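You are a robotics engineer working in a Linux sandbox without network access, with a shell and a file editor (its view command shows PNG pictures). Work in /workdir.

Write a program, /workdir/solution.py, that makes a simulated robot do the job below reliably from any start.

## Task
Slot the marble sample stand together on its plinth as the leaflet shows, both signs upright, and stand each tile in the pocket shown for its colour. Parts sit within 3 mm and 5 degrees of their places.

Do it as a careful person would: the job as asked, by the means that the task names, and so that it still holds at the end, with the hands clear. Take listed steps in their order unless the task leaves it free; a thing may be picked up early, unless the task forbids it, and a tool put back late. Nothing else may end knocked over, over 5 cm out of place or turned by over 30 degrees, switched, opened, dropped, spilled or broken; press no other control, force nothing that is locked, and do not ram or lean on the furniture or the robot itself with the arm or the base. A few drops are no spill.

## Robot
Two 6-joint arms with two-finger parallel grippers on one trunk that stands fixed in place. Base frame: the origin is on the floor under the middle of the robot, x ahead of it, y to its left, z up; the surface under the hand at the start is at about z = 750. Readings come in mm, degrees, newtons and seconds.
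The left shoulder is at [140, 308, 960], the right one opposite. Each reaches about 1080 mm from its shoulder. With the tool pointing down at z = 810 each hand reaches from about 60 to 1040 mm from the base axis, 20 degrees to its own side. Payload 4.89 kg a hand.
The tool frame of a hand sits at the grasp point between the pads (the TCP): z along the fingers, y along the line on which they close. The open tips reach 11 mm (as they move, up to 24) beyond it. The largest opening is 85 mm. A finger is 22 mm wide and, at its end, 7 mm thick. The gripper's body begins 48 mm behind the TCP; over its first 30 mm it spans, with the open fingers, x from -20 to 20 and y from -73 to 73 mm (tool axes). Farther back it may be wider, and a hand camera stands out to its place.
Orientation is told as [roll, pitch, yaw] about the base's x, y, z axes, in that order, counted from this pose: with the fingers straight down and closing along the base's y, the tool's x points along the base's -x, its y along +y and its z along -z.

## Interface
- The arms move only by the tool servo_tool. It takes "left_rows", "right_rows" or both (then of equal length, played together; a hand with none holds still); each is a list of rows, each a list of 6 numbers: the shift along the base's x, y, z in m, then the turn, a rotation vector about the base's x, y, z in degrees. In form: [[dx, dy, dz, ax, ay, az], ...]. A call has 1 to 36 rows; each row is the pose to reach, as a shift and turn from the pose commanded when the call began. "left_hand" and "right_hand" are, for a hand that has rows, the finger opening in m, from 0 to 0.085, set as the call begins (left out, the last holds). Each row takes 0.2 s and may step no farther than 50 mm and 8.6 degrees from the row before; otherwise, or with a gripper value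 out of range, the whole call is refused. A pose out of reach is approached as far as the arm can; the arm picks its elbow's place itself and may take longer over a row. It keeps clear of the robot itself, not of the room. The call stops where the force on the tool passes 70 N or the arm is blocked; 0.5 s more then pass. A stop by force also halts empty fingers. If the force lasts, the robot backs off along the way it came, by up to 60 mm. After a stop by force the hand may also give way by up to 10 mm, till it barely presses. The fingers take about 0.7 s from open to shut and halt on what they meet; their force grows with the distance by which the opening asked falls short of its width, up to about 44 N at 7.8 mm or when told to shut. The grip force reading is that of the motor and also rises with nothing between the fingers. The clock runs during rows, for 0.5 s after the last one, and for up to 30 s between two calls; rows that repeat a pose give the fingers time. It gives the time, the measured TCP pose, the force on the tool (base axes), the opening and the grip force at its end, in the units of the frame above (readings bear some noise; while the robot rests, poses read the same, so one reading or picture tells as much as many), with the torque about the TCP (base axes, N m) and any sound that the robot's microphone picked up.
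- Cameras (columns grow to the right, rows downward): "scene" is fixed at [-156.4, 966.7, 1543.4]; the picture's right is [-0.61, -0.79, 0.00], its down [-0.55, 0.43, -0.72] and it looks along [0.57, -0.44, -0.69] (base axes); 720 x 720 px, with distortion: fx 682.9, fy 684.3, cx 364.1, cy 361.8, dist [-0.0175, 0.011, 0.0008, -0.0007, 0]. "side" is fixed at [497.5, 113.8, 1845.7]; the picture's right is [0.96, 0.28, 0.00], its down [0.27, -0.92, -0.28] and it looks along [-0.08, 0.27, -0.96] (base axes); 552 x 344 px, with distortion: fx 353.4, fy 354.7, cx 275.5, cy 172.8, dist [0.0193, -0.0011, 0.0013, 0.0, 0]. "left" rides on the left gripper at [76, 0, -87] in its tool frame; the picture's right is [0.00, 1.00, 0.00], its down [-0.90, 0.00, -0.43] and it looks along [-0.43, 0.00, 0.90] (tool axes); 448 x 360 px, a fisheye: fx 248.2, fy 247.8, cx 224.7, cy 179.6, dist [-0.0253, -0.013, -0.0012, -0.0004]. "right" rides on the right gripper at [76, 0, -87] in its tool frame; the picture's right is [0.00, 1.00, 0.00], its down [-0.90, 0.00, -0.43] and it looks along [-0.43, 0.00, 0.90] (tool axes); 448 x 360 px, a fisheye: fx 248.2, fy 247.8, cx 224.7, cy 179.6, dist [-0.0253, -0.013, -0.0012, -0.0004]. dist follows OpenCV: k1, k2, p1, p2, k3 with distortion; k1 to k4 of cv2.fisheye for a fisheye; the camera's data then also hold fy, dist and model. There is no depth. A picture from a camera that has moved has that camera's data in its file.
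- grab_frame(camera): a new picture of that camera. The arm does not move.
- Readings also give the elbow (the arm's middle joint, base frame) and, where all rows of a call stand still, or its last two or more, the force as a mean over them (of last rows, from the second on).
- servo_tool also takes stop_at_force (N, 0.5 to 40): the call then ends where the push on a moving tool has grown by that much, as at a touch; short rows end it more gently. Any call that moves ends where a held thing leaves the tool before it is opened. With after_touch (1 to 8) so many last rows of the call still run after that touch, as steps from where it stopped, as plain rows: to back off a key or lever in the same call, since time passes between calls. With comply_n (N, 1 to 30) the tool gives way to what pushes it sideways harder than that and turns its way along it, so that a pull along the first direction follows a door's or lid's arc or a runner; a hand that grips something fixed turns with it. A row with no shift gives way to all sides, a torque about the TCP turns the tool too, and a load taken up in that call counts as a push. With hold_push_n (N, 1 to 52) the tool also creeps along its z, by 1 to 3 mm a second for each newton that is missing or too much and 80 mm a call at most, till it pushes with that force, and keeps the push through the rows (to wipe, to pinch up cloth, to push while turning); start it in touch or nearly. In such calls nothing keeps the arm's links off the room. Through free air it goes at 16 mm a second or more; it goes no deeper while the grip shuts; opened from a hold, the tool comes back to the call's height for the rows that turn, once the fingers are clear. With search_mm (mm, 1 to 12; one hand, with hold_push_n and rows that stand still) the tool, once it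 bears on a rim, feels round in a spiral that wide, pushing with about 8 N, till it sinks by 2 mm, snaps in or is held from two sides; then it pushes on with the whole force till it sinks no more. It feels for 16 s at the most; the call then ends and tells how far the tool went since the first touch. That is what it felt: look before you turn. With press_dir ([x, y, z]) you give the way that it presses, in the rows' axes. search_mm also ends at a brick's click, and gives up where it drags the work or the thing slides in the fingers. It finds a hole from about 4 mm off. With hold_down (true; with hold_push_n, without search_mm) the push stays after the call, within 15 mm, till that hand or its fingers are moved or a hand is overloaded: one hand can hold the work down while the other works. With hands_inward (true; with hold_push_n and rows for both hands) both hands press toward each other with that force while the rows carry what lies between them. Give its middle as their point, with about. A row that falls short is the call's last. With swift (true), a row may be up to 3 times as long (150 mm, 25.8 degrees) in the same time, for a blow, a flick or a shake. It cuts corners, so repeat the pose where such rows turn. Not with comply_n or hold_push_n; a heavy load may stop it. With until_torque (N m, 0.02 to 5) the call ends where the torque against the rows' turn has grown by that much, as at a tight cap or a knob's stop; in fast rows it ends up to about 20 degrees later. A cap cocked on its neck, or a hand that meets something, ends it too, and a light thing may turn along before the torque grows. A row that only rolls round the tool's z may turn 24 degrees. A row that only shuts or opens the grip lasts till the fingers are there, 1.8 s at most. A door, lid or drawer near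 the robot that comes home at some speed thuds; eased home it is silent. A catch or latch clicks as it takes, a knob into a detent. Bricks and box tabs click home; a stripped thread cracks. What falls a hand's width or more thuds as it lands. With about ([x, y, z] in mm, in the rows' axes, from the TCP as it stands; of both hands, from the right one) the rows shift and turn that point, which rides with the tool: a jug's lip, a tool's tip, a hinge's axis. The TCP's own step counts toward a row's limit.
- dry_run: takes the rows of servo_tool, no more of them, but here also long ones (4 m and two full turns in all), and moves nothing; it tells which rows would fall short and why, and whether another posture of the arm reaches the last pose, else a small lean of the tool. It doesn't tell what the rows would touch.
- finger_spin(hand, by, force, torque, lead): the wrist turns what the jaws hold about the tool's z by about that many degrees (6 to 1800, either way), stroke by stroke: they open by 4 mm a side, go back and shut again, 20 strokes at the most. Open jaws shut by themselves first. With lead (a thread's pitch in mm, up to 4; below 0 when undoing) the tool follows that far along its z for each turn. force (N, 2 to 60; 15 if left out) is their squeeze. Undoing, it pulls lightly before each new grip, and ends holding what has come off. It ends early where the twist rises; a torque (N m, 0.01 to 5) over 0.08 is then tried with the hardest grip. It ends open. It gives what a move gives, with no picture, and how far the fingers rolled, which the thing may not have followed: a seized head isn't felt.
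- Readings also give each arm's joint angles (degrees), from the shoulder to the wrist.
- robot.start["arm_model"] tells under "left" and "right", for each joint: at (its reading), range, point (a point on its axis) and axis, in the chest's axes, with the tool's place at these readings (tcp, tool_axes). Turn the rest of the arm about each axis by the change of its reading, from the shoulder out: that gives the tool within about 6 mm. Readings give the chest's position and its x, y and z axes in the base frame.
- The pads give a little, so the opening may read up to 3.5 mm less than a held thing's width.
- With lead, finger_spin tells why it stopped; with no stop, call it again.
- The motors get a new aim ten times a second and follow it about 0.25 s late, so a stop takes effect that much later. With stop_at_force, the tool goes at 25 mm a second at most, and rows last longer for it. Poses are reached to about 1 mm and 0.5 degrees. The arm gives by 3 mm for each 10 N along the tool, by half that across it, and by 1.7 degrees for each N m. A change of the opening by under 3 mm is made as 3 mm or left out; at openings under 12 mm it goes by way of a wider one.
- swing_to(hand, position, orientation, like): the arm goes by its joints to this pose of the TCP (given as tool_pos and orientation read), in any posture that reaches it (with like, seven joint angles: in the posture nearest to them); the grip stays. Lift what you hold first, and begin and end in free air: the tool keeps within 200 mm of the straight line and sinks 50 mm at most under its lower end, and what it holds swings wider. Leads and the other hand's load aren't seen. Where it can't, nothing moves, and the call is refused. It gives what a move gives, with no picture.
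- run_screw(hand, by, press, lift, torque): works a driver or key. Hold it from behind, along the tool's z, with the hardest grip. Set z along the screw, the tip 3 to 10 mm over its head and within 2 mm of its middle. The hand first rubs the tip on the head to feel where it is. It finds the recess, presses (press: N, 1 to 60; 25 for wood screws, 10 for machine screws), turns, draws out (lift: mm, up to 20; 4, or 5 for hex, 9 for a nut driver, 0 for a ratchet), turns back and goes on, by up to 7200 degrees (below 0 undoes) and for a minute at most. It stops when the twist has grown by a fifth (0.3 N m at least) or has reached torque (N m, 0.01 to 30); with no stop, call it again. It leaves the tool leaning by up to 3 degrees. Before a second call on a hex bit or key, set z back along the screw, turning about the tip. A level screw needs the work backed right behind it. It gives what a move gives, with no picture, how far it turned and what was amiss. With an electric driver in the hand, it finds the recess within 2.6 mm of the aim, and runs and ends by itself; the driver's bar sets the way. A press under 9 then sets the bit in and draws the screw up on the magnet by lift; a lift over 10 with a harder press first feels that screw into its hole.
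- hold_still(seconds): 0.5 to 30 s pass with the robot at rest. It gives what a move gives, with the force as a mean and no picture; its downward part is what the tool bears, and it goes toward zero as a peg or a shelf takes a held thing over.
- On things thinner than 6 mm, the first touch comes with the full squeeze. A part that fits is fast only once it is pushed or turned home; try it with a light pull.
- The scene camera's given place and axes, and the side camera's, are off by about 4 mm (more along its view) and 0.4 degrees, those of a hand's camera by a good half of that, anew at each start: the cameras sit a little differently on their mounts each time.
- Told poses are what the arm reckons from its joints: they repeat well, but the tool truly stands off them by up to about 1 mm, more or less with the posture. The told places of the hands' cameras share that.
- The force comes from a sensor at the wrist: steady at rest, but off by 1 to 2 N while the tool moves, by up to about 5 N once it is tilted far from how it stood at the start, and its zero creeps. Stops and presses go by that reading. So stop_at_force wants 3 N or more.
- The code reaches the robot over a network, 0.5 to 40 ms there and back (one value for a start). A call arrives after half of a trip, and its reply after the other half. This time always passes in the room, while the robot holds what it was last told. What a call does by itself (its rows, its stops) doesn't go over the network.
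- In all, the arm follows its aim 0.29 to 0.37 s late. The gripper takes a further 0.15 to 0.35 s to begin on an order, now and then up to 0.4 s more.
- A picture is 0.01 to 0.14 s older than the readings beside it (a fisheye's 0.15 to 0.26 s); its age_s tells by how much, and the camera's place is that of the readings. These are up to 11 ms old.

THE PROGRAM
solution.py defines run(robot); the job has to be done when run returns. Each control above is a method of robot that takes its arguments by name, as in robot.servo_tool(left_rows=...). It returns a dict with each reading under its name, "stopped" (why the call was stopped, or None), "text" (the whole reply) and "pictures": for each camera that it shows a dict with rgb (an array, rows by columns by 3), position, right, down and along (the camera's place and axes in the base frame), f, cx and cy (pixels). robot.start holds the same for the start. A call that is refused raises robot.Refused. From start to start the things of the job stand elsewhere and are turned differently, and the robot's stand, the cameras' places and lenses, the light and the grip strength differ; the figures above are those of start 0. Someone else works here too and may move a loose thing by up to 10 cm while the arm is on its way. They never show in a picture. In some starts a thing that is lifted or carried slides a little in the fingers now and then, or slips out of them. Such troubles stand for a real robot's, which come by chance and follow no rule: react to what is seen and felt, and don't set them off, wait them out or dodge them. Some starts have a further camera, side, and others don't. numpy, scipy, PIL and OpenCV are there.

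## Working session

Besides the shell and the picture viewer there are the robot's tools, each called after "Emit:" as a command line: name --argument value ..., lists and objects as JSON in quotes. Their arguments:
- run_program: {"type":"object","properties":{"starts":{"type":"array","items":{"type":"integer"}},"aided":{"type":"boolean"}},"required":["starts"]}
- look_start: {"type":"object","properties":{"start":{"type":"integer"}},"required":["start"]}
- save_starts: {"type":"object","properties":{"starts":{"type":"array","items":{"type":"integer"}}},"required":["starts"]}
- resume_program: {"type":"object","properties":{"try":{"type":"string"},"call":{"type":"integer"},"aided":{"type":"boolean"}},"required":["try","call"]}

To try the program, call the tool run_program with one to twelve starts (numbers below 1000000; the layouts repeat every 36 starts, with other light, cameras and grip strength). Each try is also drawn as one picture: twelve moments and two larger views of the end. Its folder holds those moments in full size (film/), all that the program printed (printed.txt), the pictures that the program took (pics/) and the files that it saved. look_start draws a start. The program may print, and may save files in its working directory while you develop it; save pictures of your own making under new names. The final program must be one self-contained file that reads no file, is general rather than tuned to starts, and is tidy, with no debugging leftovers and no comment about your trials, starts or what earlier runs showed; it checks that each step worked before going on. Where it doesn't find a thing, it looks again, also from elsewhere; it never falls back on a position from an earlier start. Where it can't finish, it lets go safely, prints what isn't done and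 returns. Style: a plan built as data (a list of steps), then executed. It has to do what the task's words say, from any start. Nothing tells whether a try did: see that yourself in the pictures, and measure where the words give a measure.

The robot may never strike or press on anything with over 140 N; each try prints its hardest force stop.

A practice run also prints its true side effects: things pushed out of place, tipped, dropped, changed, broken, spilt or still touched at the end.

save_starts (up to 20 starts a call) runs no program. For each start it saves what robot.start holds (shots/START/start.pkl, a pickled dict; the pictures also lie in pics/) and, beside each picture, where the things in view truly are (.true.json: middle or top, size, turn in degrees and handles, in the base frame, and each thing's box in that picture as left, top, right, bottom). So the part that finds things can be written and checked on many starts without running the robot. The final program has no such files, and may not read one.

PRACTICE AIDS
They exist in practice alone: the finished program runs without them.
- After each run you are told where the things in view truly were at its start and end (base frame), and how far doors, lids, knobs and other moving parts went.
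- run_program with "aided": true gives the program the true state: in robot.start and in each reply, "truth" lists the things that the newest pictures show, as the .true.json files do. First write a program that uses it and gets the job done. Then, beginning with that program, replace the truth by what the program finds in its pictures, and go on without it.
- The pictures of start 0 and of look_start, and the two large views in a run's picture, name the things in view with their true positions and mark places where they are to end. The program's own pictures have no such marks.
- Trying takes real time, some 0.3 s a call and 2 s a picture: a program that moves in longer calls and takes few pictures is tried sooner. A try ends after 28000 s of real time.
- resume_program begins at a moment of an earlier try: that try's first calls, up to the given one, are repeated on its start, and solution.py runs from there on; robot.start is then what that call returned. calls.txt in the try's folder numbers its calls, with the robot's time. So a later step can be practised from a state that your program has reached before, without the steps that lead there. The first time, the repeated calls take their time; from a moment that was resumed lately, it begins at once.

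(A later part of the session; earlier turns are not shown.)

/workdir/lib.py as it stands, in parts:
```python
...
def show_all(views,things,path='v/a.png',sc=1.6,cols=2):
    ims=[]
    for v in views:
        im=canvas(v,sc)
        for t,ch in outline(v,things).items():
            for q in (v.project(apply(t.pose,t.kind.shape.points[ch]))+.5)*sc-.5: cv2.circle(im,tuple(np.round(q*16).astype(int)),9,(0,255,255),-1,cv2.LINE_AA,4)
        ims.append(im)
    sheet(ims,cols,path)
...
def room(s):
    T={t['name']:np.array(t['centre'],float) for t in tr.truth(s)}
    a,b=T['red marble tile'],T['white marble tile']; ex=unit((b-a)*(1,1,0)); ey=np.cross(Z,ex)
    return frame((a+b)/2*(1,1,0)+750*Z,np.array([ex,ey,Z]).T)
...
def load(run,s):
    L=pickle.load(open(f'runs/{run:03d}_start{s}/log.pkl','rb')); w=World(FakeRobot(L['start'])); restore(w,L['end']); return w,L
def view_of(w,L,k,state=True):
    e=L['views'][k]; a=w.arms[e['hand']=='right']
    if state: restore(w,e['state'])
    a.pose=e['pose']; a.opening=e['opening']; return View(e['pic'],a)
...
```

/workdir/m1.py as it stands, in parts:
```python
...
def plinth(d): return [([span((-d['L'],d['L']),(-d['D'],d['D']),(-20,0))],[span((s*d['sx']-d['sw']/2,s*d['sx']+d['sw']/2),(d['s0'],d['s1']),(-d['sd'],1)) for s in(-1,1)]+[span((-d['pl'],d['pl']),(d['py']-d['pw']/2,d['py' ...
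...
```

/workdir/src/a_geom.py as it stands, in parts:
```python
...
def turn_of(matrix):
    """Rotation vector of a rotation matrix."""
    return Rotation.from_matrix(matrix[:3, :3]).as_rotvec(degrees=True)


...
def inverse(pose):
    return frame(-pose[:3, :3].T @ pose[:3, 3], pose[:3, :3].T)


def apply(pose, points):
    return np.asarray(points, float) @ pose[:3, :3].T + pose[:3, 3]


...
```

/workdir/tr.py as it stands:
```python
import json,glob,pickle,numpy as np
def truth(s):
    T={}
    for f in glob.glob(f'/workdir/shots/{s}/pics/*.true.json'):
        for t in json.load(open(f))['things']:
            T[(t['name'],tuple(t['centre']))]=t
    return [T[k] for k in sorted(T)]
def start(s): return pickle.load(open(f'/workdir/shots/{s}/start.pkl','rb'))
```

```bash
cd /workdir; cat src/e_world.py src/f_scout.py
```

```text
# ---------------------------------------------------------------- the robot's picture of the table


class World:
    """The things as far as they are known, and safe ways for the arms among them."""

    def __init__(self, robot):
        self.robot, self.random = robot, np.random.default_rng(0)
        self.arms = [Arm(robot, 'left'), Arm(robot, 'right')]
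        self.plinth, self.leaflet = Thing('plinth', PLINTH), Thing('leaflet', LEAFLET)
        self.trays = [Thing('tray', kind) for kind in TRAYS]
        self.parts = ([Thing('brass plate', PLATE), Thing('header sign', HEADER)]
                      + [Thing('side', SIDE) for _ in range(2)] + [Thing('rail', RAIL) for _ in range(3)]
                      + [Thing(f'{colour} tile', kind) for colour, kind in TILES.items()])
        self.table, self.surveyed = TABLE_Z, False

    @property
    def things(self):
        return [thing for thing in (self.plinth, self.leaflet, *self.trays, *self.parts) if thing.known]

    @property
    def loose(self):
        return [part for part in self.parts if part.known and part.parent is None]

    @property
    def working(self):
        return [arm for arm in self.arms if arm.calibrated]

    def held(self, arm):
        return next((part for part in self.parts if part.parent is arm), None)

    def nearest(self, spot):
        return min(self.arms, key=lambda arm: np.linalg.norm(arm.base - spot))

    def overlaps(self, thing, others):
        """Whether the thing would be inside one of the others; parts may be sunk in a tray."""
        solids = [other.solids for other in others
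                  if not any(a.kind in TRAYS and b.kind.holds for a, b in ((thing, other), (other, thing)))]
        return bool(solids) and clearance(thing.solids, np.vstack(solids)) < -2.5

    def slab(self, top):
        return blocks([span((-3000, 3000), (-3000, 3000), (0, top))])

    def obstacles(self, arm, without=None, parked=False):
        """Everything that this arm must keep off; parked takes the other arm to be at its home."""
        other = self.arms[1 - self.arms.index(arm)]
        floor = self.table + (0 if all(tray.known for tray in self.trays) else TRAY_TOP)
        return np.vstack([self.slab(floor if self.leaflet.known else self.table + 260),
                          other.solids(other.home if parked else other.pose, gripper(FULL_OPENING, 4))]
                         + [thing.solids for thing in self.things if thing is not without and thing.parent is not arm])

    def route(self, arm, goal, opening):
        """Rows up, across as low as is safe, and down to the goal; the way down is given apart."""
        start, load, fixed = arm.aim, self.held(arm), self.obstacles(arm)
        hand = np.vstack([gripper(round(opening)), gripper(round(arm.opening))[:10]])
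        if load:
            hand = np.vstack([hand, blocks(load.kind.shape.boxes, load.local)])
        top = max([self.table + (0 if self.surveyed else 160)] + [part.heights.max() for part in self.loose])
        far = np.linalg.norm(goal[:2, 3] - start[:2, 3]) > 40
        below = np.vstack([fixed, self.slab(min(top, self.table + 160))]) if far else fixed

        def free(poses, solids, room):
            sweeps = np.diff(poses[:, :3, 3], axis=0, append=poses[-1:, :3, 3])
            return clearance(arm.solids(poses, hand), solids, sweeps, room + 1).min() > room

        for level in np.arange(min(start[2, 3], goal[2, 3]), self.table + 520, 12):
            ends = [shifted(pose, max(level - pose[2, 3], 0) * Z) for pose in (start, goal)]
            up, down = (np.array([a] + line(a, b, 40)) for a, b in ((start, ends[0]), (ends[1], goal)))
            if not all(np.allclose(arm.within_reach(leg), leg) or free(arm.within_reach(leg), fixed, 0) for leg in (up, down)):
                continue
            for long_way in (False, True):
                across = arm.within_reach(np.array([ends[0]] + swing(*ends, long_way)))
                roll = arm.posture(across)['roll']
                if (np.abs(np.diff(roll)).max() < 60 and arm.slack(across).min() > min(0, *arm.slack(across[[0, -1]])) - 1
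                        and free(across, below, 10 if far or gap(*ends)[1] > 10 else 0)):
                    rows = [*arm.within_reach(up[1:]), *across[1:]], list(arm.within_reach(down[1:]))
                    return [[row for a, b in zip([first] + leg, leg) if sum(gap(a, b)) > 0.01 for row in line(a, b, 49, 8.4)]
                            for first, leg in zip((start, across[-1]), rows)]
        return None

    def park(self, arm):
        if gap(arm.aim, arm.home)[0] > 20:
            way = self.route(arm, arm.home, arm.opening)
            if way is None:
                raise NoWay(f'the {arm.name} arm finds no way back')
            arm.go(way[0] + way[1])

    def travel(self, arm, goal, opening=None, stay_above=False):
        """Takes the hand to the goal, or to the safe height over it, with the other arm out of the way."""
        self.park(self.arms[1 - self.arms.index(arm)])
        way = self.route(arm, goal, arm.opening if opening is None else opening)
        if way is None:
            raise NoWay(f'the {arm.name} arm finds no free way')
        arm.go(way[0] + ([] if stay_above else way[1]), opening, rest=2)
        arm.settle()

    def look(self, arm):
        return View(self.robot.grab_frame(camera=arm.name)['pictures'][arm.name], arm)

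    def viewpoints(self, arm, target, distance, sight=-Z, roll=None):
        """Poses from which the hand's camera sees the target, the best first, each with its cost."""
        tilts = [np.zeros(3)] + [tilt * turn(a * Z) @ X for tilt in (12, 24, 36, 48) for a in range(0, 360, 30)]
        rotations = (turn(tilts)[:, None] @ turn(np.arange(0, 360, 20)[:, None] * Z) @ TOOL_DOWN).reshape(-1, 3, 3)
        lines = rotations @ turn(-15 * Y) @ Z
        poses = frame(target - distance * lines - rotations @ CAMERA_MOUNT[:3, 3], rotations)
        rolls = arm.posture(poses)['roll']
        costs = angle_between(lines, sight) + 0.3 * angle_between(rotations[:, :, 2], -Z)
        costs += 0.08 * np.abs(rolls - arm.posture(arm.aim)['roll']) if roll is None else 0.5 * np.abs(rolls - roll)
        order = np.argsort(costs)
        order = order[arm.slack(poses[order]) > 4][:150]
        fixed = np.vstack([self.obstacles(arm, parked=True), self.slab(self.table + (60 if self.surveyed else 160))])
        room = clearance(arm.solids(poses[order], gripper(FULL_OPENING)), fixed, limit=20) if len(order) else []
        return [(costs[k], poses[k]) for k, spare in zip(order, room) if spare > 15]

    def inspect(self, target, distance, arms=None, **wishes):
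        """A picture of the target by the arm that is best placed for it, or None."""
        options = [(cost + 15 * (gap(arm.aim, arm.home)[0] < 20), arm, pose)
                   for arm in arms or self.working for cost, pose in self.viewpoints(arm, target, distance, **wishes)[:3]]
        for _, arm, pose in sorted(options, key=lambda option: option[0]):
            try:
                self.travel(arm, pose, None if self.held(arm) else FULL_OPENING)
                return self.look(arm)
            except NoWay:
                continue
        return None
# ---------------------------------------------------------------- finding things

LOOSE = np.array([3, 3, 2, 3, 3, 3])
LEVEL = np.array([4, 4, 0.5, 0.05, 0.05, 3])
MOUNTED = np.array([2.5, 2.5, 2.5, 0.25, 0.25, 0.25])
CONVINCING, WORK_RADIUS = 0.52, 520


def grid(step, count):
    return [(x, y, 0) for x, y in itertools.product(step * np.arange(-count, count + 1), repeat=2)]


def ring(middle, radius, count):
    return [middle + radius * turn(360 * k / count * Z) @ X for k in range(count)]


class Scout:
    """Finds things in pictures and keeps the world up to date."""

    def __init__(self, world):
        self.world = world

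    def freedom(self, thing):
        return LOOSE if thing.kind.holds or thing.kind is LEAFLET else LEVEL

    def judge(self, thing, views):
        """Fits a guess to the pictures and tells how well they bear it out, from 0 to 1."""
        near = [thing] + [other for other in self.world.things if other.near(thing, 150)]
        support, length = refine(views, near, {thing: self.freedom(thing)}, (3, 2, 1.5, 1.5))[thing]
        colours, areas = surface(thing, views, near)
        thing.shown = np.median(colours, axis=0)
        return support * length / (length + 30) * np.average(likeness(colours, thing.kind.colour), weights=areas) ** 0.4

    def sightings(self, kind, views, around, radius, rests):
        """Guesses at things of a kind that are not known yet, each with its merit."""
        world = self.world
        heights = (0, TRAY_TOP - TRAY_SLOT, TRAY_TOP) if kind.holds else (LEAFLET_FOOT if kind is LEAFLET else 0,)
        taken = [thing for thing in world.things if thing.kind.colour == kind.colour]
        scored = [pair for rest in kind.rests[:max(rests, 1 + (kind is RAIL))] for pair in
                  Finder(kind, rest, views, np.add(heights, world.table), world.random, taken).search(around, radius)]
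        guesses = [Thing('guess', kind, pose) for score, pose in sorted(scored, key=lambda pair: -pair[0]) if score > 0.15]
        guesses = [guess for guess in guesses if not world.overlaps(guess, world.things)]
        return [(self.judge(guess, views), guess) for guess in guesses[:4 + 4 * (rests > 1) + 4 * (kind is RAIL)]]

    def find(self, wanted, regions, rests=1):
        """Looks for the wanted things that are not known; each region is pictures, a spot and a radius round it."""
        kinds = dict.fromkeys(thing.kind for thing in wanted if not thing.known)
        seen = [sighting for kind in kinds for region in regions for sighting in self.sightings(kind, *region, rests)]
        known = [Thing('guess', thing.kind, thing.pose, shown=thing.shown) for thing in wanted if thing.known]
        taken = list(known)
        for merit, guess in sorted(seen, key=lambda sighting: -sighting[0]):
            places, filled = (sum(thing.kind.shape is guess.kind.shape for thing in group) for group in (wanted, taken))
            if merit > CONVINCING and filled < places and not self.world.overlaps(guess, taken):
                taken.append(guess)
        if len(taken) > len(known):
            costs = [[colour_gap(guess.shown, thing.kind.colour) ** 2 if guess.kind.shape is thing.kind.shape else 1e6
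                      for thing in wanted] for guess in taken]
            for thing in wanted:
                thing.local = None
            for i, j in zip(*linear_sum_assignment(costs)):
                wanted[j].put(taken[i].pose)
                wanted[j].shown = taken[i].shown
            return self.find(wanted, regions, rests)
        return all(thing.known for thing in wanted)

    def views_of(self, spot, distance=310, heading=None, arms=None):
        """Two pictures of a spot, from opposite sides."""
        aside = 0.3 * turn((self.world.random.uniform(0, 360) if heading is None else heading) * Z) @ X
        views = [self.world.inspect(spot, distance, arms, sight=unit(sign * aside - Z)) for sign in (-1, 1)]
        return [view for view in views if view]

    def seek(self, wanted, around):
        """Looks for lost things at a spot, then round it, then all over the work."""
        world = self.world
        around = np.array([*around[:2], world.table + 20])
        spots = [around, *ring(around, 170, 5), *(thing.centre for thing in (*world.trays, world.plinth) if thing.known)]
        middle = world.plinth.centre if world.plinth.known else around
        return any(self.find(wanted, [(self.views_of(spot), spot, 250)], rests=6)
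                   for spot in spots if np.linalg.norm(spot - middle) < WORK_RADIUS)

    def best_fit(self, thing, view, shifts):
        """The pose that suits one picture best, of those reached from each of some shifts in the thing's own axes."""
        guesses = [Thing('guess', thing.kind, thing.pose @ frame(shift)) for shift in shifts]

        def support(guess):
            return refine([view], [guess], {guess: LOOSE}, (3, 2, 1.5, 1.5))[guess][0]

        return max(guesses, key=support).pose

    def adjust(self, views):
        """Fits the cameras' mounts and all that is known to the pictures at once."""
        freedom = {thing: self.freedom(thing) for thing in self.world.things}
        self.world.plinth.local[2, 3] = self.world.table
        refine(views, list(freedom), freedom | {view.camera: MOUNTED / 3 for view in views}, (3, 2, 1.5, 1.5))

    def calibrate(self, arm, views):
        """Finds how the hand's camera sits and what colour cast it has, from its pictures of the plinth."""
        plinth, corners = self.world.plinth, PLINTH.shape.corners
        seen = [inverse(view.pose) @ self.best_fit(plinth, view, grid(4, 2)) for view in views]
        doubts = np.concatenate([MOUNTED, LEVEL / (10 if self.world.working else 1)])

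        def changed(change):
            return [frame(pose[:3, 3] + part[:3], turn(part[3:]) @ pose[:3, :3])
                    for pose, part in zip((CAMERA_MOUNT, plinth.pose), (change * doubts).reshape(2, 6))]

        def errors(change):
            mount, pose = changed(change)
            misses = [apply(view.tool @ mount @ local, corners) - apply(pose, corners) for view, local in zip(views, seen)]
            return np.concatenate([np.ravel(misses * np.array([1, 1, 0.4])), change])

        arm.camera.local, plinth.local = changed(least_squares(errors, np.zeros(12)).x)
        gain = PLINTH.colour / np.median(surface(plinth, views, [plinth])[0], axis=0).clip(1)
        arm.balance, arm.calibrated = np.clip(gain / gain.mean(), 0.8, 1.25), True
        for view in views:
            view.rgb *= np.float32(arm.balance)

    def overview(self, arm, spot, rolls=(-60, 70), distance=430):
        views = [self.world.inspect(spot, distance, [arm], roll=roll) for roll in rolls]
        return [view for view in views if view]

    def find_plinth(self):
        """Finds the plinth, first where the fixed cameras show it; gives the pictures that the hand took of it."""
        world, pictures = self.world, self.world.robot.start['pictures']
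        middle = np.array([600, 0, world.table])
        scored = [pair for name in ('scene', 'side') if name in pictures for pair in sorted(
            Finder(PLINTH, PLINTH.rests[0], [View(pictures[name])], [world.table], world.random).search(middle, 900),
            key=lambda pair: -pair[0])[:1]]
        for spot in [pose[:3, 3] for score, pose in scored if score > 0.25] + [middle + y * Y for y in (0, 350, -350)]:
            arm = world.nearest(spot)
            views = self.overview(arm, spot)
            if any(self.find([world.plinth], [([view], spot, 350)]) for view in views):
                self.calibrate(arm, views)
                world.plinth.local = None
                if self.find([world.plinth], [(views, spot, 350)]):
                    return views
        raise Trouble('the plinth is not to be seen')

    def wooden_patches(self, views):
        """The middles of the two places round the plinth that look most like a tray."""
        steps = np.arange(-560.0, 561, 10)
        offsets = np.stack(np.broadcast_arrays(steps[:, None], steps, TRAY_TOP - PLINTH_TOP / 2), axis=-1)
        wood, seen = np.zeros((2, len(steps), len(steps)))
        for view in views:
            pixels = view.project(self.world.plinth.centre + offsets)
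            wood += view.framed(pixels) * likeness(view.colours(pixels), TRAYS[0].colour)
            seen += view.framed(pixels)
        wood = cv2.GaussianBlur(wood / np.maximum(seen, 1), (0, 0), 7) * (np.linalg.norm(offsets, axis=-1) < 440)
        for _ in TRAYS:
            best = offsets[np.unravel_index(wood.argmax(), wood.shape)]
            wood[np.linalg.norm(offsets - best, axis=-1) < 330] = 0
            yield self.world.plinth.centre + best

    def survey(self):
        """Finds the plinth, the leaflet, the trays and the parts."""
        world = self.world
        views = self.find_plinth()
        centre, regions = world.plinth.centre, []
        for spot in [None, *ring(centre, 130, 4)]:
            views += [] if spot is None else self.overview(world.nearest(centre), spot, [0])
            if self.find([world.leaflet], [(views[-2:], centre, 480)]):
                break
        else:
            raise Trouble('the leaflet is not to be seen')
        for spot in sorted(self.wooden_patches(views), key=lambda spot: not world.nearest(spot).calibrated):
            arm = world.nearest(spot)
            if not arm.calibrated:
                own = self.overview(arm, centre)
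                self.calibrate(arm, own)
                views += own
            close = self.views_of(spot, 330, 90 + np.degrees(np.arctan2(*(spot - centre)[1::-1])), [arm])
            regions.append((views[:2] + close, spot, 280))
            views += close
        self.adjust(views)
        self.find(world.parts, regions)
        self.find(world.trays, [(pictures, spot, 120) for pictures, spot, _ in regions])
        for _, spot, _ in regions:
            if not all(part.known for part in world.parts):
                self.seek(world.parts, spot)
        world.surveyed = True
        for arm in sorted(world.working, key=lambda arm: arm is world.nearest(centre)):
            views += self.overview(arm, centre, (75, -75), 215)
        self.adjust(views)

    def read_leaflet(self):
        """The colours of the tiles in the leaflet's view from above, in rows from the front."""
        world, leaflet, names = self.world, self.world.leaflet, list(TILES)
        cells = CHART_SCALE * np.array([[(x + along, y + SIDE_Y, 0) for along in (-12, -6, 0, 6, 12)]
                                        for y, _ in SEATS for x in POCKETS_X])
        for distance, aside in ((240, 0), (280, 0.3), (280, -0.3), (330, 0)):
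            spot = leaflet.pose[:3, 3]
            view = world.inspect(spot, distance, sight=unit(aside * leaflet.pose[:3, 0] - leaflet.pose[:3, 2] - Z))
            if view is None:
                continue
            leaflet.put(self.best_fit(leaflet, view, grid(6, 1)))
            colours = np.median(view.colours(view.project(apply(leaflet.pose, cells))), axis=1)
            gaps = np.array([[colour_gap(colour, TILES[name].colour) for name in names] for colour in colours])
            cell, order = linear_sum_assignment(gaps ** 2)
            if np.count_nonzero(gaps.argmin(axis=1) == order) >= 8 and gaps[cell, order].max() < 6:
                return np.take(names, order).reshape(len(SEATS), -1).tolist()
        raise Trouble('the leaflet cannot be read')
```

```bash
cd /workdir; cat src/g_grips.py src/h_plan.py; cat lib.py dev_log.py dev_survey.py _c.py build.py mock.py
```

```text
# ---------------------------------------------------------------- choosing grips

SMALLEST_PAD, WORST = 110.0, 1e3


def opening_for(width, spare=4.5):
    return round(max(width + spare, 14.0), 1)


def hand_solids(width):
    """The hand, both shut on a part of that width and just open."""
    return np.vstack([gripper(opening_for(width)), gripper(width)[:10]])


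class Grips:
    """The ways to hold a kind of part: tool poses in the part's frame, with their widths and costs."""

    def __init__(self, kind):
        boxes, found = kind.shape.boxes, []
        pad = np.stack(np.meshgrid(np.arange(-10, 11, 2.0), 0, -np.arange(0.5, 37, 1.0)), axis=-1).reshape(-1, 3)
        for axis, spots in kind.holds:
            k = axis.argmax()
            for spot, sign, angle in itertools.product(spots, (-1, 1), np.arange(0, 360, 7.5)):
                way = turn(angle * axis) @ np.roll(axis, 1)
                rotation = np.column_stack([np.cross(sign * axis, way), sign * axis, way])
                points = spot + pad @ rotation.T
                over = np.delete((points[:, None] > boxes[:, 0]) & (points[:, None] < boxes[:, 1]), k, axis=2).all(axis=2)
                lows = np.where(over, boxes[:, 0, k], np.inf).min(axis=1)
                highs = np.where(over, boxes[:, 1, k], -np.inf).max(axis=1)
                width, touching = highs.max() - lows.min(), (lows == lows.min()) & (highs == highs.max())
                if 0 < width < FULL_OPENING - 10 and 2 * touching.sum() >= SMALLEST_PAD:
                    tip = spot + axis * (lows.min() + width / 2 - spot[k])
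                    lever = points[touching].mean(axis=0) - kind.pivot
                    cost = 3 * max(1 - touching.sum() / 220, 0) ** 2 + (np.linalg.norm(np.delete(lever, k)) / 55) ** 2
                    found.append((frame(tip - tip_reach(width) * way, rotation), round(width, 1), cost))
        tools, widths, costs = map(np.array, zip(*found))
        free = np.zeros(len(tools), bool)
        for width in set(widths):
            hand = np.delete(hand_solids(width), [0, 5, 17, 22], axis=0)
            free[widths == width] = clearance(moved(hand, tools[widths == width]), blocks(boxes), limit=2) > 1
        self.tools, self.widths, self.costs = tools[free], widths[free], costs[free]


@cache
def grips_of(kind):
    return Grips(kind)


@dataclass
class Transfer:
    """One pick and put: the hold is the tool's pose in the part's frame; the part is let go so far above its target."""
    arm: Arm
    hold: np.ndarray
    width: float
    target: np.ndarray
    drop: float
    final: bool
    cost: float


class Planner:
    """Finds how to take one part to a goal: at once, or by setting it down on the way for another grip."""

    def __init__(self, world, part):
        self.world, self.part, self.grips = world, part, grips_of(part.kind)
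        self.fixed = {arm: world.obstacles(arm, without=part, parked=True) for arm in world.working}

    def strain(self, arm, tools):
        """What reach and tilt cost at these tool poses."""
        tilt = angle_between(tools[..., :3, 2], -Z)
        slack = np.minimum(arm.slack(tools), arm.slack(shifted(tools, 40 * Z)) + 1)
        return np.where((slack > 2) & (tilt < 100), (tilt / 42) ** 2 + np.maximum(12 - slack, 0) / 6, WORST)

    def rate(self, arm, pose, so_far):
        """Adds to each grip's cost what it takes to come down to the part at that pose, and to go up again."""
        tools = pose @ self.grips.tools
        costs = so_far + self.strain(arm, tools)
        for width in set(self.grips.widths):
            chosen = (self.grips.widths == width) & (costs < WORST)
            if chosen.any():
                room = clearance(arm.solids(tools[chosen], hand_solids(width)), self.fixed[arm], 250 * Z, limit=5)
                costs[chosen] += np.where(room > 0, 1.5 * (1 - room / 5) ** 2, WORST)
        return costs

    def finishes(self, arm, goal, drops, so_far):
        """For each grip its least cost with the put at the goal, and the target and drop that give it."""
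        ways = [(goal @ symmetry, drop) for symmetry in self.part.kind.symmetries for drop in drops]
        costs, back = [], self.world.plinth.pose[:3, 1]
        for target, drop in ways:
            cameras = (target @ self.grips.tools @ CAMERA_MOUNT)[:, :3, 3]
            behind = np.clip((cameras - goal[:3, 3]) @ back / 60, 0, 1)
            costs.append(self.rate(arm, shifted(target, drop * Z), so_far + 3 * behind + drop / 5))
        return np.min(costs, axis=0), [ways[k] for k in np.argmin(costs, axis=0)]

    def transfer(self, arm, costs, target, drop, final):
        best = costs.argmin()
        return Transfer(arm, self.grips.tools[best], self.grips.widths[best], target, drop, final, costs[best])

    def bare_spots(self, count=6):
        """Spots on the bare table between the trays, the plinth and the leaflet, the roomiest first."""
        world = self.world
        things = [thing for thing in world.things if thing is not self.part]
        corners = np.vstack([apply(thing.pose, thing.kind.shape.corners) for thing in things if not thing.kind.holds])
        hull = cv2.convexHull(np.float32(corners[corners[:, 2] < world.table + 25, :2]))
        spots = world.plinth.pose[:3, 3] + np.array(grid(15, 24))
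        spots = spots[[cv2.pointPolygonTest(hull, tuple(spot[:2]), True) > 15 for spot in spots]]
        posts = beam(spots + Z, spots + 2 * Z, 1, 1, X)[:, None]
        rooms = clearance(posts, np.vstack([thing.solids for thing in things]), 40 * Z, limit=70)
        for _ in range(count):
            best = rooms.argmax()
            if rooms[best] > 15:
                yield spots[best]
            rooms[np.linalg.norm(spots - spots[best], axis=1) < 60] = 0

    def stages(self):
        """Poses in which the part could stand by itself on the bare table, each with its cost."""
        poses, costs = zip(*[(frame(spot, turn(yaw * Z)) @ rest, 4 / tipping) for spot in self.bare_spots()
                             for rest, tipping in self.part.kind.stands for yaw in range(0, 360, 15)] or [(np.eye(4), WORST)])
        others = np.vstack([thing.solids for thing in self.world.things if thing is not self.part])
        room = clearance(moved(blocks([self.part.kind.shape.bounds]), np.array(poses)), others, 200 * Z, limit=40)
        return np.array(poses)[room > 12], (costs + 2 * (1 - room / 40))[room > 12]

    def by_stage(self, picks, goal, drops):
        """The first of two transfers; failing that, one to a stage from which the search can start afresh."""
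        arms, tools, (poses, bases) = list(picks), self.grips.tools, self.stages()
        puts = {arm: self.finishes(arm, goal, drops, self.grips.costs)[0] for arm in arms}

        def hope(ends):
            bounds = [(self.strain(arm, poses[:, None] @ tools[few]) + ends[arm][few]).min(axis=1)
                      for arm in arms for few in [np.argsort(ends[arm])[:240:2]]]
            return np.min(bounds, axis=0)

        options = []
        for k in np.argsort(bases + hope(picks) + np.minimum(hope(puts), WORST / 2))[:60]:
            first = min((self.transfer(arm, self.rate(arm, poses[k], picks[arm]), poses[k], 0, False) for arm in arms),
                        key=lambda transfer: transfer.cost)
            if first.cost < WORST:
                second = min(self.rate(arm, poses[k], puts[arm]).min() for arm in arms)
                first.cost += bases[k] + min(second, WORST / 2 + 20 * self.world.random.random())
                options.append(first)
                if sum(option.cost < WORST / 2 for option in options) >= 10:
                    break
        return options

    def plan(self, goal, drops=(0,)):
        """The next transfer on the way to the goal, or None."""
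        part = self.part
        picks = {arm: self.rate(arm, part.pose, self.grips.costs) for arm in self.world.working}
        options = []
        for arm, so_far in picks.items():
            costs, ways = self.finishes(arm, goal, drops, so_far)
            options.append(self.transfer(arm, costs, *ways[costs.argmin()], True))
        if min(option.cost for option in options) > 14 and min(costs.min() for costs in picks.values()) < WORST:
            options += self.by_stage(picks, goal, drops)
        best = min(options, key=lambda option: option.cost + 6 * (not option.final))
        return best if best.cost < WORST else None
# ---------------------------------------------------------------- the plan


@dataclass(eq=False)
class Step:
    """One part to fit. Its place is told from the plinth; rims are the heights above it at which it can catch.

    It bears on the parts of earlier steps (or on the plinth, for None) at the two points given with them.
    """
    label: str
    kind: Kind
    place: np.ndarray
    rims: tuple
    bearings: tuple
    drops: tuple = (0,)
    part: Thing = None


def make_plan(colours):
    """The steps in the leaflet's order; colours holds the tiles' names in rows from the front."""
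    foot = PLINTH_TOP - SIDE_SLOT
    plate = Step('the brass plate', PLATE, frame((0, PLATE_Y, PLINTH_TOP - PLATE_SLOT)), (PLATE_SLOT,),
                 ((None, -40 * X), (None, 40 * X)))
    sides = [Step(f'the {name} side', SIDE, frame((x, SIDE_Y, foot)), (SIDE_SLOT,), ((None, -60 * Y), (None, 60 * Y)))
             for name, x in (('left', -SIDE_X), ('right', SIDE_X))]
    on_sides = ((sides[0], -SIDE_X * X), (sides[1], SIDE_X * X))
    rails = [Step(f'the {name} rail', RAIL, frame((0, SIDE_Y + y, foot + z - NOTCH)), (2 * NOTCH, NOTCH), on_sides)
             for name, (y, z) in zip(('front', 'middle', 'back'), SEATS)]
    header = Step('the header sign', HEADER, frame((0, SIDE_Y + FORK[0], foot + FORK[1] - NOTCH)),
                  (SIDE.shape.size[2] - FORK[1] + NOTCH, NOTCH), on_sides)
    tiles = [Step(f'the {row[k]} tile', TILES[row[k]], rail.place @ frame((POCKETS_X[k], 0, RAIL.shape.size[2] - POCKET)),
                  (POCKET,), ((rail, -25 * X), (rail, 25 * X)), drops=(0, 4, 8))
             for rail, row in zip(rails[::-1], colours[::-1]) for k in (0, 2, 1)]
    return [plate, *sides, *rails, header, *tiles]
import os; os.environ["OMP_NUM_THREADS"]=os.environ["OPENBLAS_NUM_THREADS"]="1"
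import build,time,pickle,glob,sys,os
open('/tmp/sol_%d.py'%os.getpid(),'w').write(build.source())
exec(compile(build.source(),'/tmp/sol_%d.py'%os.getpid(),'exec'))
from show import sheet
import tr
np.set_printoptions(precision=2,suppress=True,linewidth=200)
class FakeRobot:
    def __init__(s,st): s.start=st
def draw(im,view,kind,pose,sc=1,col=(0,255,0)):
    P=apply(pose,kind.shape.points); P=P[~hidden(blocks(kind.shape.boxes,pose),view.eye,P)]
    for q in (view.project(P)+.5)*sc-.5: cv2.circle(im,tuple(np.round(np.clip(q,-999,9999)*16).astype(int)),10,col,-1,cv2.LINE_AA,4)
def canvas(view,sc=1): return cv2.resize(np.clip(view.rgb,0,255).astype(np.uint8),None,fx=sc,fy=sc,interpolation=cv2.INTER_CUBIC)
def kind_of(name):
    for k,v in (('plinth',PLINTH),('side',SIDE),('rail',RAIL),('header',HEADER),('plate',PLATE)):
        if k in name: return v
    return TILES[name.split()[0]] if 'tile' in name else None
def load_survey(s,run='008'):
    st,pics=pickle.load(open(f'runs/{run}_start{s}/survey.pkl','rb')); w=World(FakeRobot(st)); V=[]
    for h,T,o,p,tag in pics:
        a=w.arms[h=='right']; a.pose=T; a.opening=o; v=View(p,a); v.tag=tag; v.hand=h; V.append(v)
    return w,V
def show_all(views,things,path='v/a.png',sc=1.6,cols=2):
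    ims=[]
    for v in views:
        im=canvas(v,sc)
        for t,ch in outline(v,things).items():
            for q in (v.project(apply(t.pose,t.kind.shape.points[ch]))+.5)*sc-.5: cv2.circle(im,tuple(np.round(q*16).astype(int)),9,(0,255,255),-1,cv2.LINE_AA,4)
        ims.append(im)
    sheet(ims,cols,path)
def calibrated(s):
    w,V=load_survey(s); ov=[v for v in V if v.tag in('over','cal')]
    r=max(Finder(PLINTH,PLINTH.rests[0],ov,[750.],w.random).search(np.array([500,200,0]),1000),key=lambda x:x[0]); w.plinth.put(r[1])
    free={w.plinth:np.array([5,5,.3,.1,.1,3])}; w.plinth.local[2,3]=750
    for a in w.arms: free[a.camera]=np.array([2.5,2.5,2.5,.25,.25,.25])
    refine(V,[w.plinth],free); return w,V
def room(s):
    T={t['name']:np.array(t['centre'],float) for t in tr.truth(s)}
    a,b=T['red marble tile'],T['white marble tile']; ex=unit((b-a)*(1,1,0)); ey=np.cross(Z,ex)
    return frame((a+b)/2*(1,1,0)+750*Z,np.array([ex,ey,Z]).T)
def rect(v,T,xs,ys,res):
    x=np.arange(*xs,res); y=np.arange(ys[1],ys[0],-res)
    P=np.stack(np.broadcast_arrays(x[None],y[:,None],0.),-1); px=v.project(apply(T,P))
    return np.clip(v.colours(px)*v.framed(px)[...,None],0,255).astype(np.uint8)
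def restore(w,state):
    every=[w.plinth,w.leaflet,*w.trays,*w.parts]; par={'plinth':w.plinth,'left':w.arms[0],'right':w.arms[1],None:None}
    for t,(l,p) in zip(every,state['things']): t.local=None if l is None else l.copy(); t.parent=par[p]
    for a,(c,b,cal,pose,aim,o) in zip(w.arms,state['arms']): a.camera.local=c.copy(); a.balance=b; a.calibrated=cal; a.pose=pose; a.aim=aim; a.opening=o
    w.surveyed=state['surveyed']
def load(run,s):
    L=pickle.load(open(f'runs/{run:03d}_start{s}/log.pkl','rb')); w=World(FakeRobot(L['start'])); restore(w,L['end']); return w,L
def view_of(w,L,k,state=True):
    e=L['views'][k]; a=w.arms[e['hand']=='right']
    if state: restore(w,e['state'])
    a.pose=e['pose']; a.opening=e['opening']; return View(e['pic'],a)
def against_truth(w,s,T=None):
    T=T or tr.truth(s); o=[]
    for p in [w.plinth]+w.parts:
        if not p.known: o.append(p.name+' ?'); continue
        c=[x for x in T if kind_of(x['name']) is p.kind]
        if c:
            x=min(c,key=lambda x:np.linalg.norm(p.centre-x['centre'])); d=p.centre-x['centre']
            o.append(f"{p.name.split()[0]}({d[0]:.0f},{d[1]:.0f},{d[2]:.0f})"+(f"t{np.degrees(np.arccos(p.pose[2,2])):.0f}" if p.pose[2,2]<.9995 else ''))
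    return ' '.join(o)
COLOURS=[['white','pink','yellow'],['red','green','blue'],['orange','purple','black']]
def describe(t,part,w):
    tool=t.target@t.hold; pick=part.pose@t.hold; I=inverse(w.plinth.pose)
    return (f"{t.arm.name[0]} {'final' if t.final else 'STAGE'} c{t.cost:.1f} w{t.width:.0f} tip{apply(inverse(part.kind.rests[0])@np.eye(4) if 0 else np.eye(4),apply(t.hold,(0,0,tip_reach(t.width)))).round().astype(int)} tilt{angle_between(pick[:3,2],-Z):.0f}/{angle_between(tool[:3,2],-Z):.0f} "
            f"cam{(apply(I@tool,CAMERA_MOUNT[:3,3])-apply(I,t.target[:3,3])).round().astype(int)} drop{t.drop}")
import pickle, time
LOG = dict(views=[], notes=[])
def instrument(robot):
    """keeps every picture with the world's state, and the robot's time"""
    robot.now = 0.0
    servo = robot.servo_tool
    def servo2(**k):
        r = servo(**k); robot.now = r.get('time', 0); robot.last = r; robot.ncalls += 1
        if r['stopped']: print(f'   [{robot.now:.0f}s #{robot.ncalls}] stopped: {r["stopped"]}')
        return r
    robot.ncalls = 0
    robot.servo_tool = servo2
    def look(self, arm):
        r = robot.grab_frame(camera=arm.name); p = r['pictures'][arm.name]; robot.ncalls += 1
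        LOG['views'].append(dict(hand=arm.name, pose=arm.pose, opening=arm.opening, pic=p, t=robot.now, call=robot.ncalls, state=snapshot(self), truth=r.get('truth')))
        v = View(p, arm); v.number = len(LOG['views']) - 1
        return v
    World.look = look
def snapshot(w):
    every = [w.plinth, w.leaflet, *w.trays, *w.parts]
    return dict(things=[(None if t.local is None else t.local.copy(), None if t.parent is None else t.parent.name) for t in every], surveyed=w.surveyed,
                arms=[(a.camera.local.copy(), a.balance.copy(), a.calibrated, a.pose.copy(), a.aim.copy(), a.opening) for a in w.arms])
def dump(robot, w):
    LOG['end'] = snapshot(w); LOG['start'] = robot.start
    pickle.dump(LOG, open('log.pkl', 'wb'))
def run(robot):
    instrument(robot); w=World(robot); s=Scout(w); t0=time.process_time()
    try:
        s.survey(); print('missing',[t.name for t in [w.leaflet,*w.trays,*w.parts] if not t.known],'views',len(LOG['views']),'t',robot.now,'cpu',round(time.process_time()-t0))
        print(s.read_leaflet(),len(LOG['views']))
    finally: dump(robot,w)
from lib import *
def planall(w,verbose=True):
    tot=0
    for st in make_plan(COLOURS):
        for n in range(4):
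            t0=time.time(); opts=[(Planner(w,p).plan(w.plinth.pose@st.place,st.drops),p) for p in w.loose if p.kind is st.kind]
            opts=[o for o in opts if o[0]]
            if not opts: print('  ',st.label,'NO PLAN'); break
            t,p=min(opts,key=lambda o:o[0].cost)
            if verbose or not t.final or t.cost>8: print('  ',st.label,describe(t,p,w),f'{time.time()-t0:.1f}s')
            p.put(t.target,w.plinth if t.final else None)
            if t.final: break
if __name__=='__main__':
  for s in map(int,sys.argv[1:]):
    w,L=load(9,s); S=Scout(w); V=[view_of(w,L,k,False) for k in range(len(L['views']))][:10]
    F=room(s); S.find(w.trays,[(V,apply(F,(k*295,-70,0)),100) for k in (-1,1)]); print(s,[(apply(inverse(F),t.centre).round(),round(turn_of(inverse(F)@t.pose)[2])) for t in w.trays if t.known])
    planall(w)
import glob,sys
def source(extra=(),upto='z'):
    fs=[f for f in sorted(glob.glob('/workdir/src/?_*.py')) if f.split('/')[-1][0]<=upto]+list(extra)
    return '\n\n'.join(open(f).read().rstrip()+'\n' for f in fs)
if __name__=='__main__':
    open('/workdir/solution.py','w').write(source(sys.argv[1:]))
from lib import *
class Mock:
    """kinematic stand-in for the robot"""
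    class Refused(Exception): pass
    def __init__(s,n):
        s.start=dict(tr.start(n)); s.start['truth']=tr.truth(n); s.t=0; s.calls=0; s.pics=0
        s.arms={h:Arm(FakeRobot(s.start),h) for h in('left','right')}; s.rep=dict(s.start)
    def servo_tool(s,**k):
        h='left' if 'left_rows' in k else 'right'; a=s.arms[h]; rows=np.array(k[h+'_rows']); assert 1<=len(rows)<=36
        d=np.diff(np.vstack([np.zeros(6),rows]),axis=0)
        assert np.linalg.norm(d[:,:3],axis=1).max()<=.05,d
        R=Rotation.from_rotvec(np.vstack([np.zeros(3),rows[:,3:]]),degrees=True); assert np.degrees((R[1:]*R[:-1].inv()).magnitude()).max()<8.6
        s.worst=max(getattr(s,'worst',0),np.linalg.norm(d[:,3:],axis=1).max())
        P=frame(a.pose[:3,3]+1000*rows[:,:3],turn(rows[:,3:])@a.pose[:3,:3]); assert a.slack(P).min()>-2,a.slack(P)
        a.pose=P[-1]; s.t+=.2*len(rows)+.6; s.calls+=1
        s.rep[h+'_tool_pos']=a.pose[:3,3]; s.rep[h+'_orientation']=Rotation.from_matrix(a.pose[:3,:3]@TOOL_DOWN).as_euler('xyz',degrees=True)
        if h+'_hand' in k: s.rep[h+'_grip_width']=1000*k[h+'_hand']
        s.rep['stopped']=None; return dict(s.rep)
    def grab_frame(s,camera): s.pics+=1; return s.start
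```

View /workdir/start0/pics/000_scene.png

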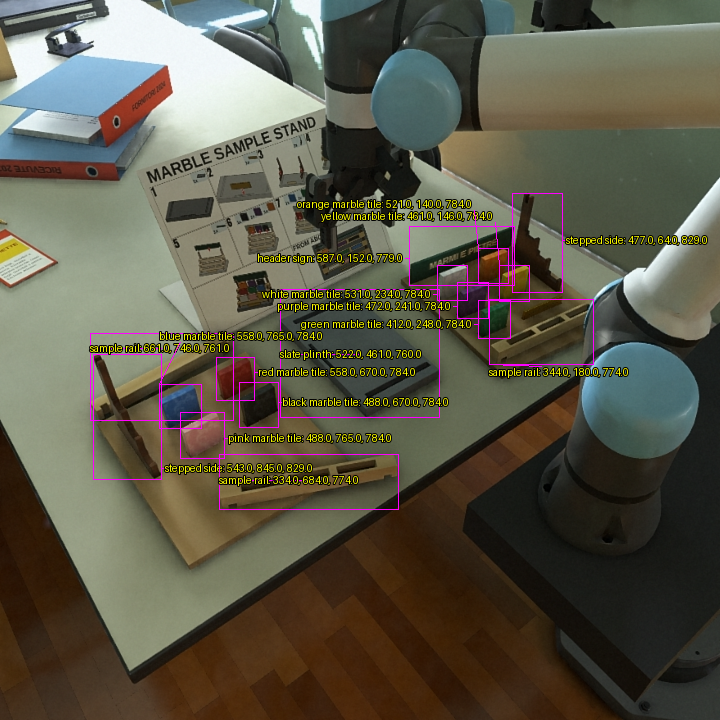

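```bash
cd /workdir; cat > _a.py <<'E'
from lib import *
for s in (27,3,11,30):
    w,L=load(9,s); F=room(s)
    p=w.parts[0]
    print(s,p.known and (apply(inverse(F),p.centre), turn_of(inverse(F)@p.pose)), apply(inverse(F),w.plinth.centre), turn_of(inverse(F)@w.plinth.pose),len(L['views']))
w,L=load(9,27)
V=[view_of(w,L,k,False) for k in range(len(L['views']))]
show_all(V[:6],w.things,sc=1.4,cols=3)
E
python _a.py
```

```text
27 (array([ 337.4 , -115.77,    7.56]), array([0.45, 0.08, 3.85])) [-44.83 -54.78   8.28] [-0.01  0.01 94.57] 12
3 (array([ 327.03, -118.43,   15.86]), array([ 0.49, -0.37,  3.54])) [  3.34 -28.52   9.03] [-0.02 -0.09  2.62] 7
11 (array([ 338.44, -130.66,   17.  ]), array([ -0.99,   1.  , 177.5 ])) [-10.9  -30.66  10.21] [   0.01   -0.07 -120.5 ] 13
30 (array([ 332.83, -128.07,    6.55]), array([  1.35,  -1.62, 178.69])) [ 7.21 -6.59  9.39] [   0.09   -0.   -173.04] 37
```

View /workdir/v/a.png

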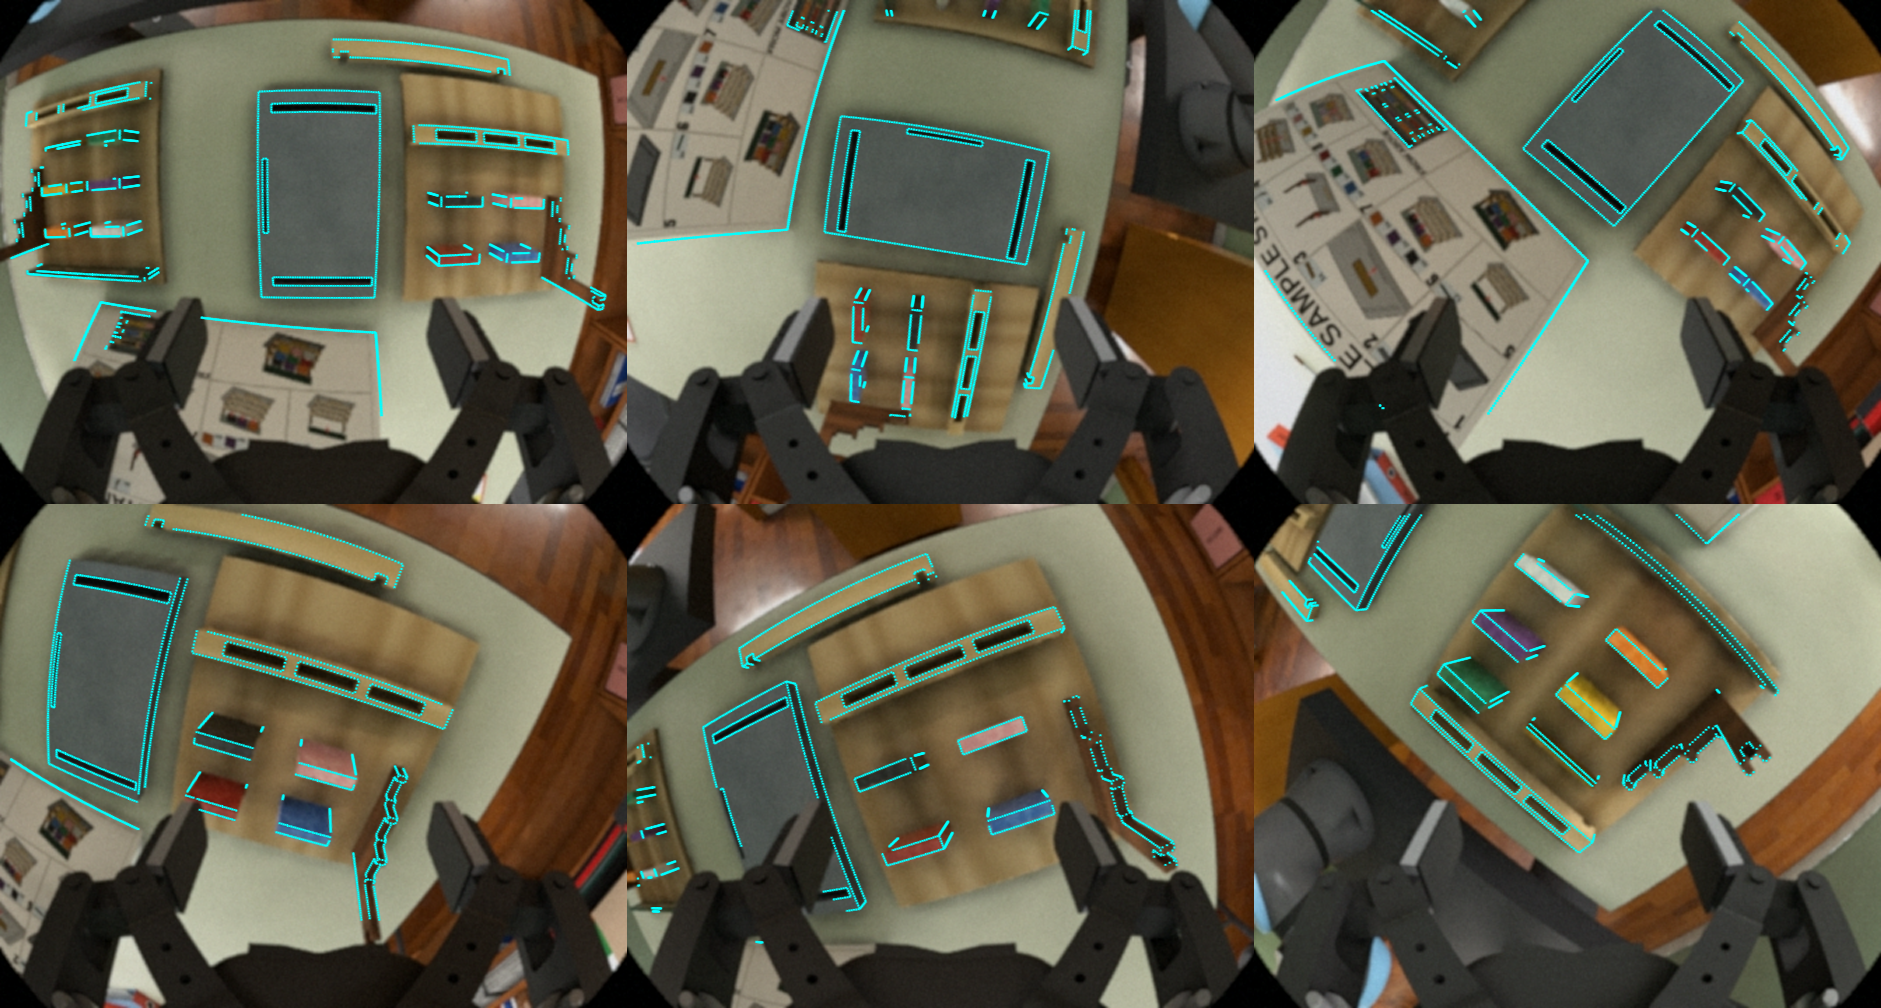

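```bash
cd /workdir; ls runs; cat t1.py | head -40
```

```text
003_start17
004_start17
005_start17
006_start1
006_start17
007_start1
007_start17
008_start0
008_start1
008_start11
008_start16
008_start2
008_start20
008_start27
008_start3
008_start30
008_start6
009_start11
009_start27
009_start3
009_start30
from lib import *
ims=[]
for s in range(int(sys.argv[1]),int(sys.argv[2])):
    st=tr.start(s); rb=FakeRobot(st); arms={h:Arm(rb,h) for h in('left','right')}
    for h,a in arms.items():
        p=a.posture(a.pose); j=st[h+'_joint angles']
        assert abs(p['bend']-j[4])<.6 and abs(abs(p['roll'])-abs(j[6]))<.6,(p,j)
    t=[t for t in tr.truth(s) if 'plinth' in t['name']][0]
    out=[]
    for cam in('scene','left','right'):
        t0=time.time()
        v=View(st['pictures'][cam],arms.get(cam))
        r=Finder(PLINTH,PLINTH.rests[0],[v],[750.],np.random.default_rng(0)).search(np.array([500,200,0]),1000)
        r.sort(key=lambda x:-x[0])
        if not r: out.append('none'); continue
        sc,T=r[0]; e=np.linalg.norm(T[:2,3]-t['centre'][:2]); dy=(turn_of(T)[2]-t['yaw']+180)%360-180
        out.append(f'{cam} {sc:.2f} e{e:4.0f} y{dy:5.0f} t{time.time()-t0:.1f}')
        if cam=='scene':
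            r2=Finder(LEAFLET,LEAFLET.rests[0],[v],[763.],np.random.default_rng(0)).search(T[:3,3],400); r2.sort(key=lambda x:-x[0])
            im=canvas(v); draw(im,v,PLINTH,T); draw(im,v,LEAFLET,r2[0][1],col=(255,0,255)); ims.append(im); out.append(f'leaf {r2[0][0]:.2f}')
    print(s,' | '.join(out))
sheet(ims[:12],4,'v/a.png',.68)
```

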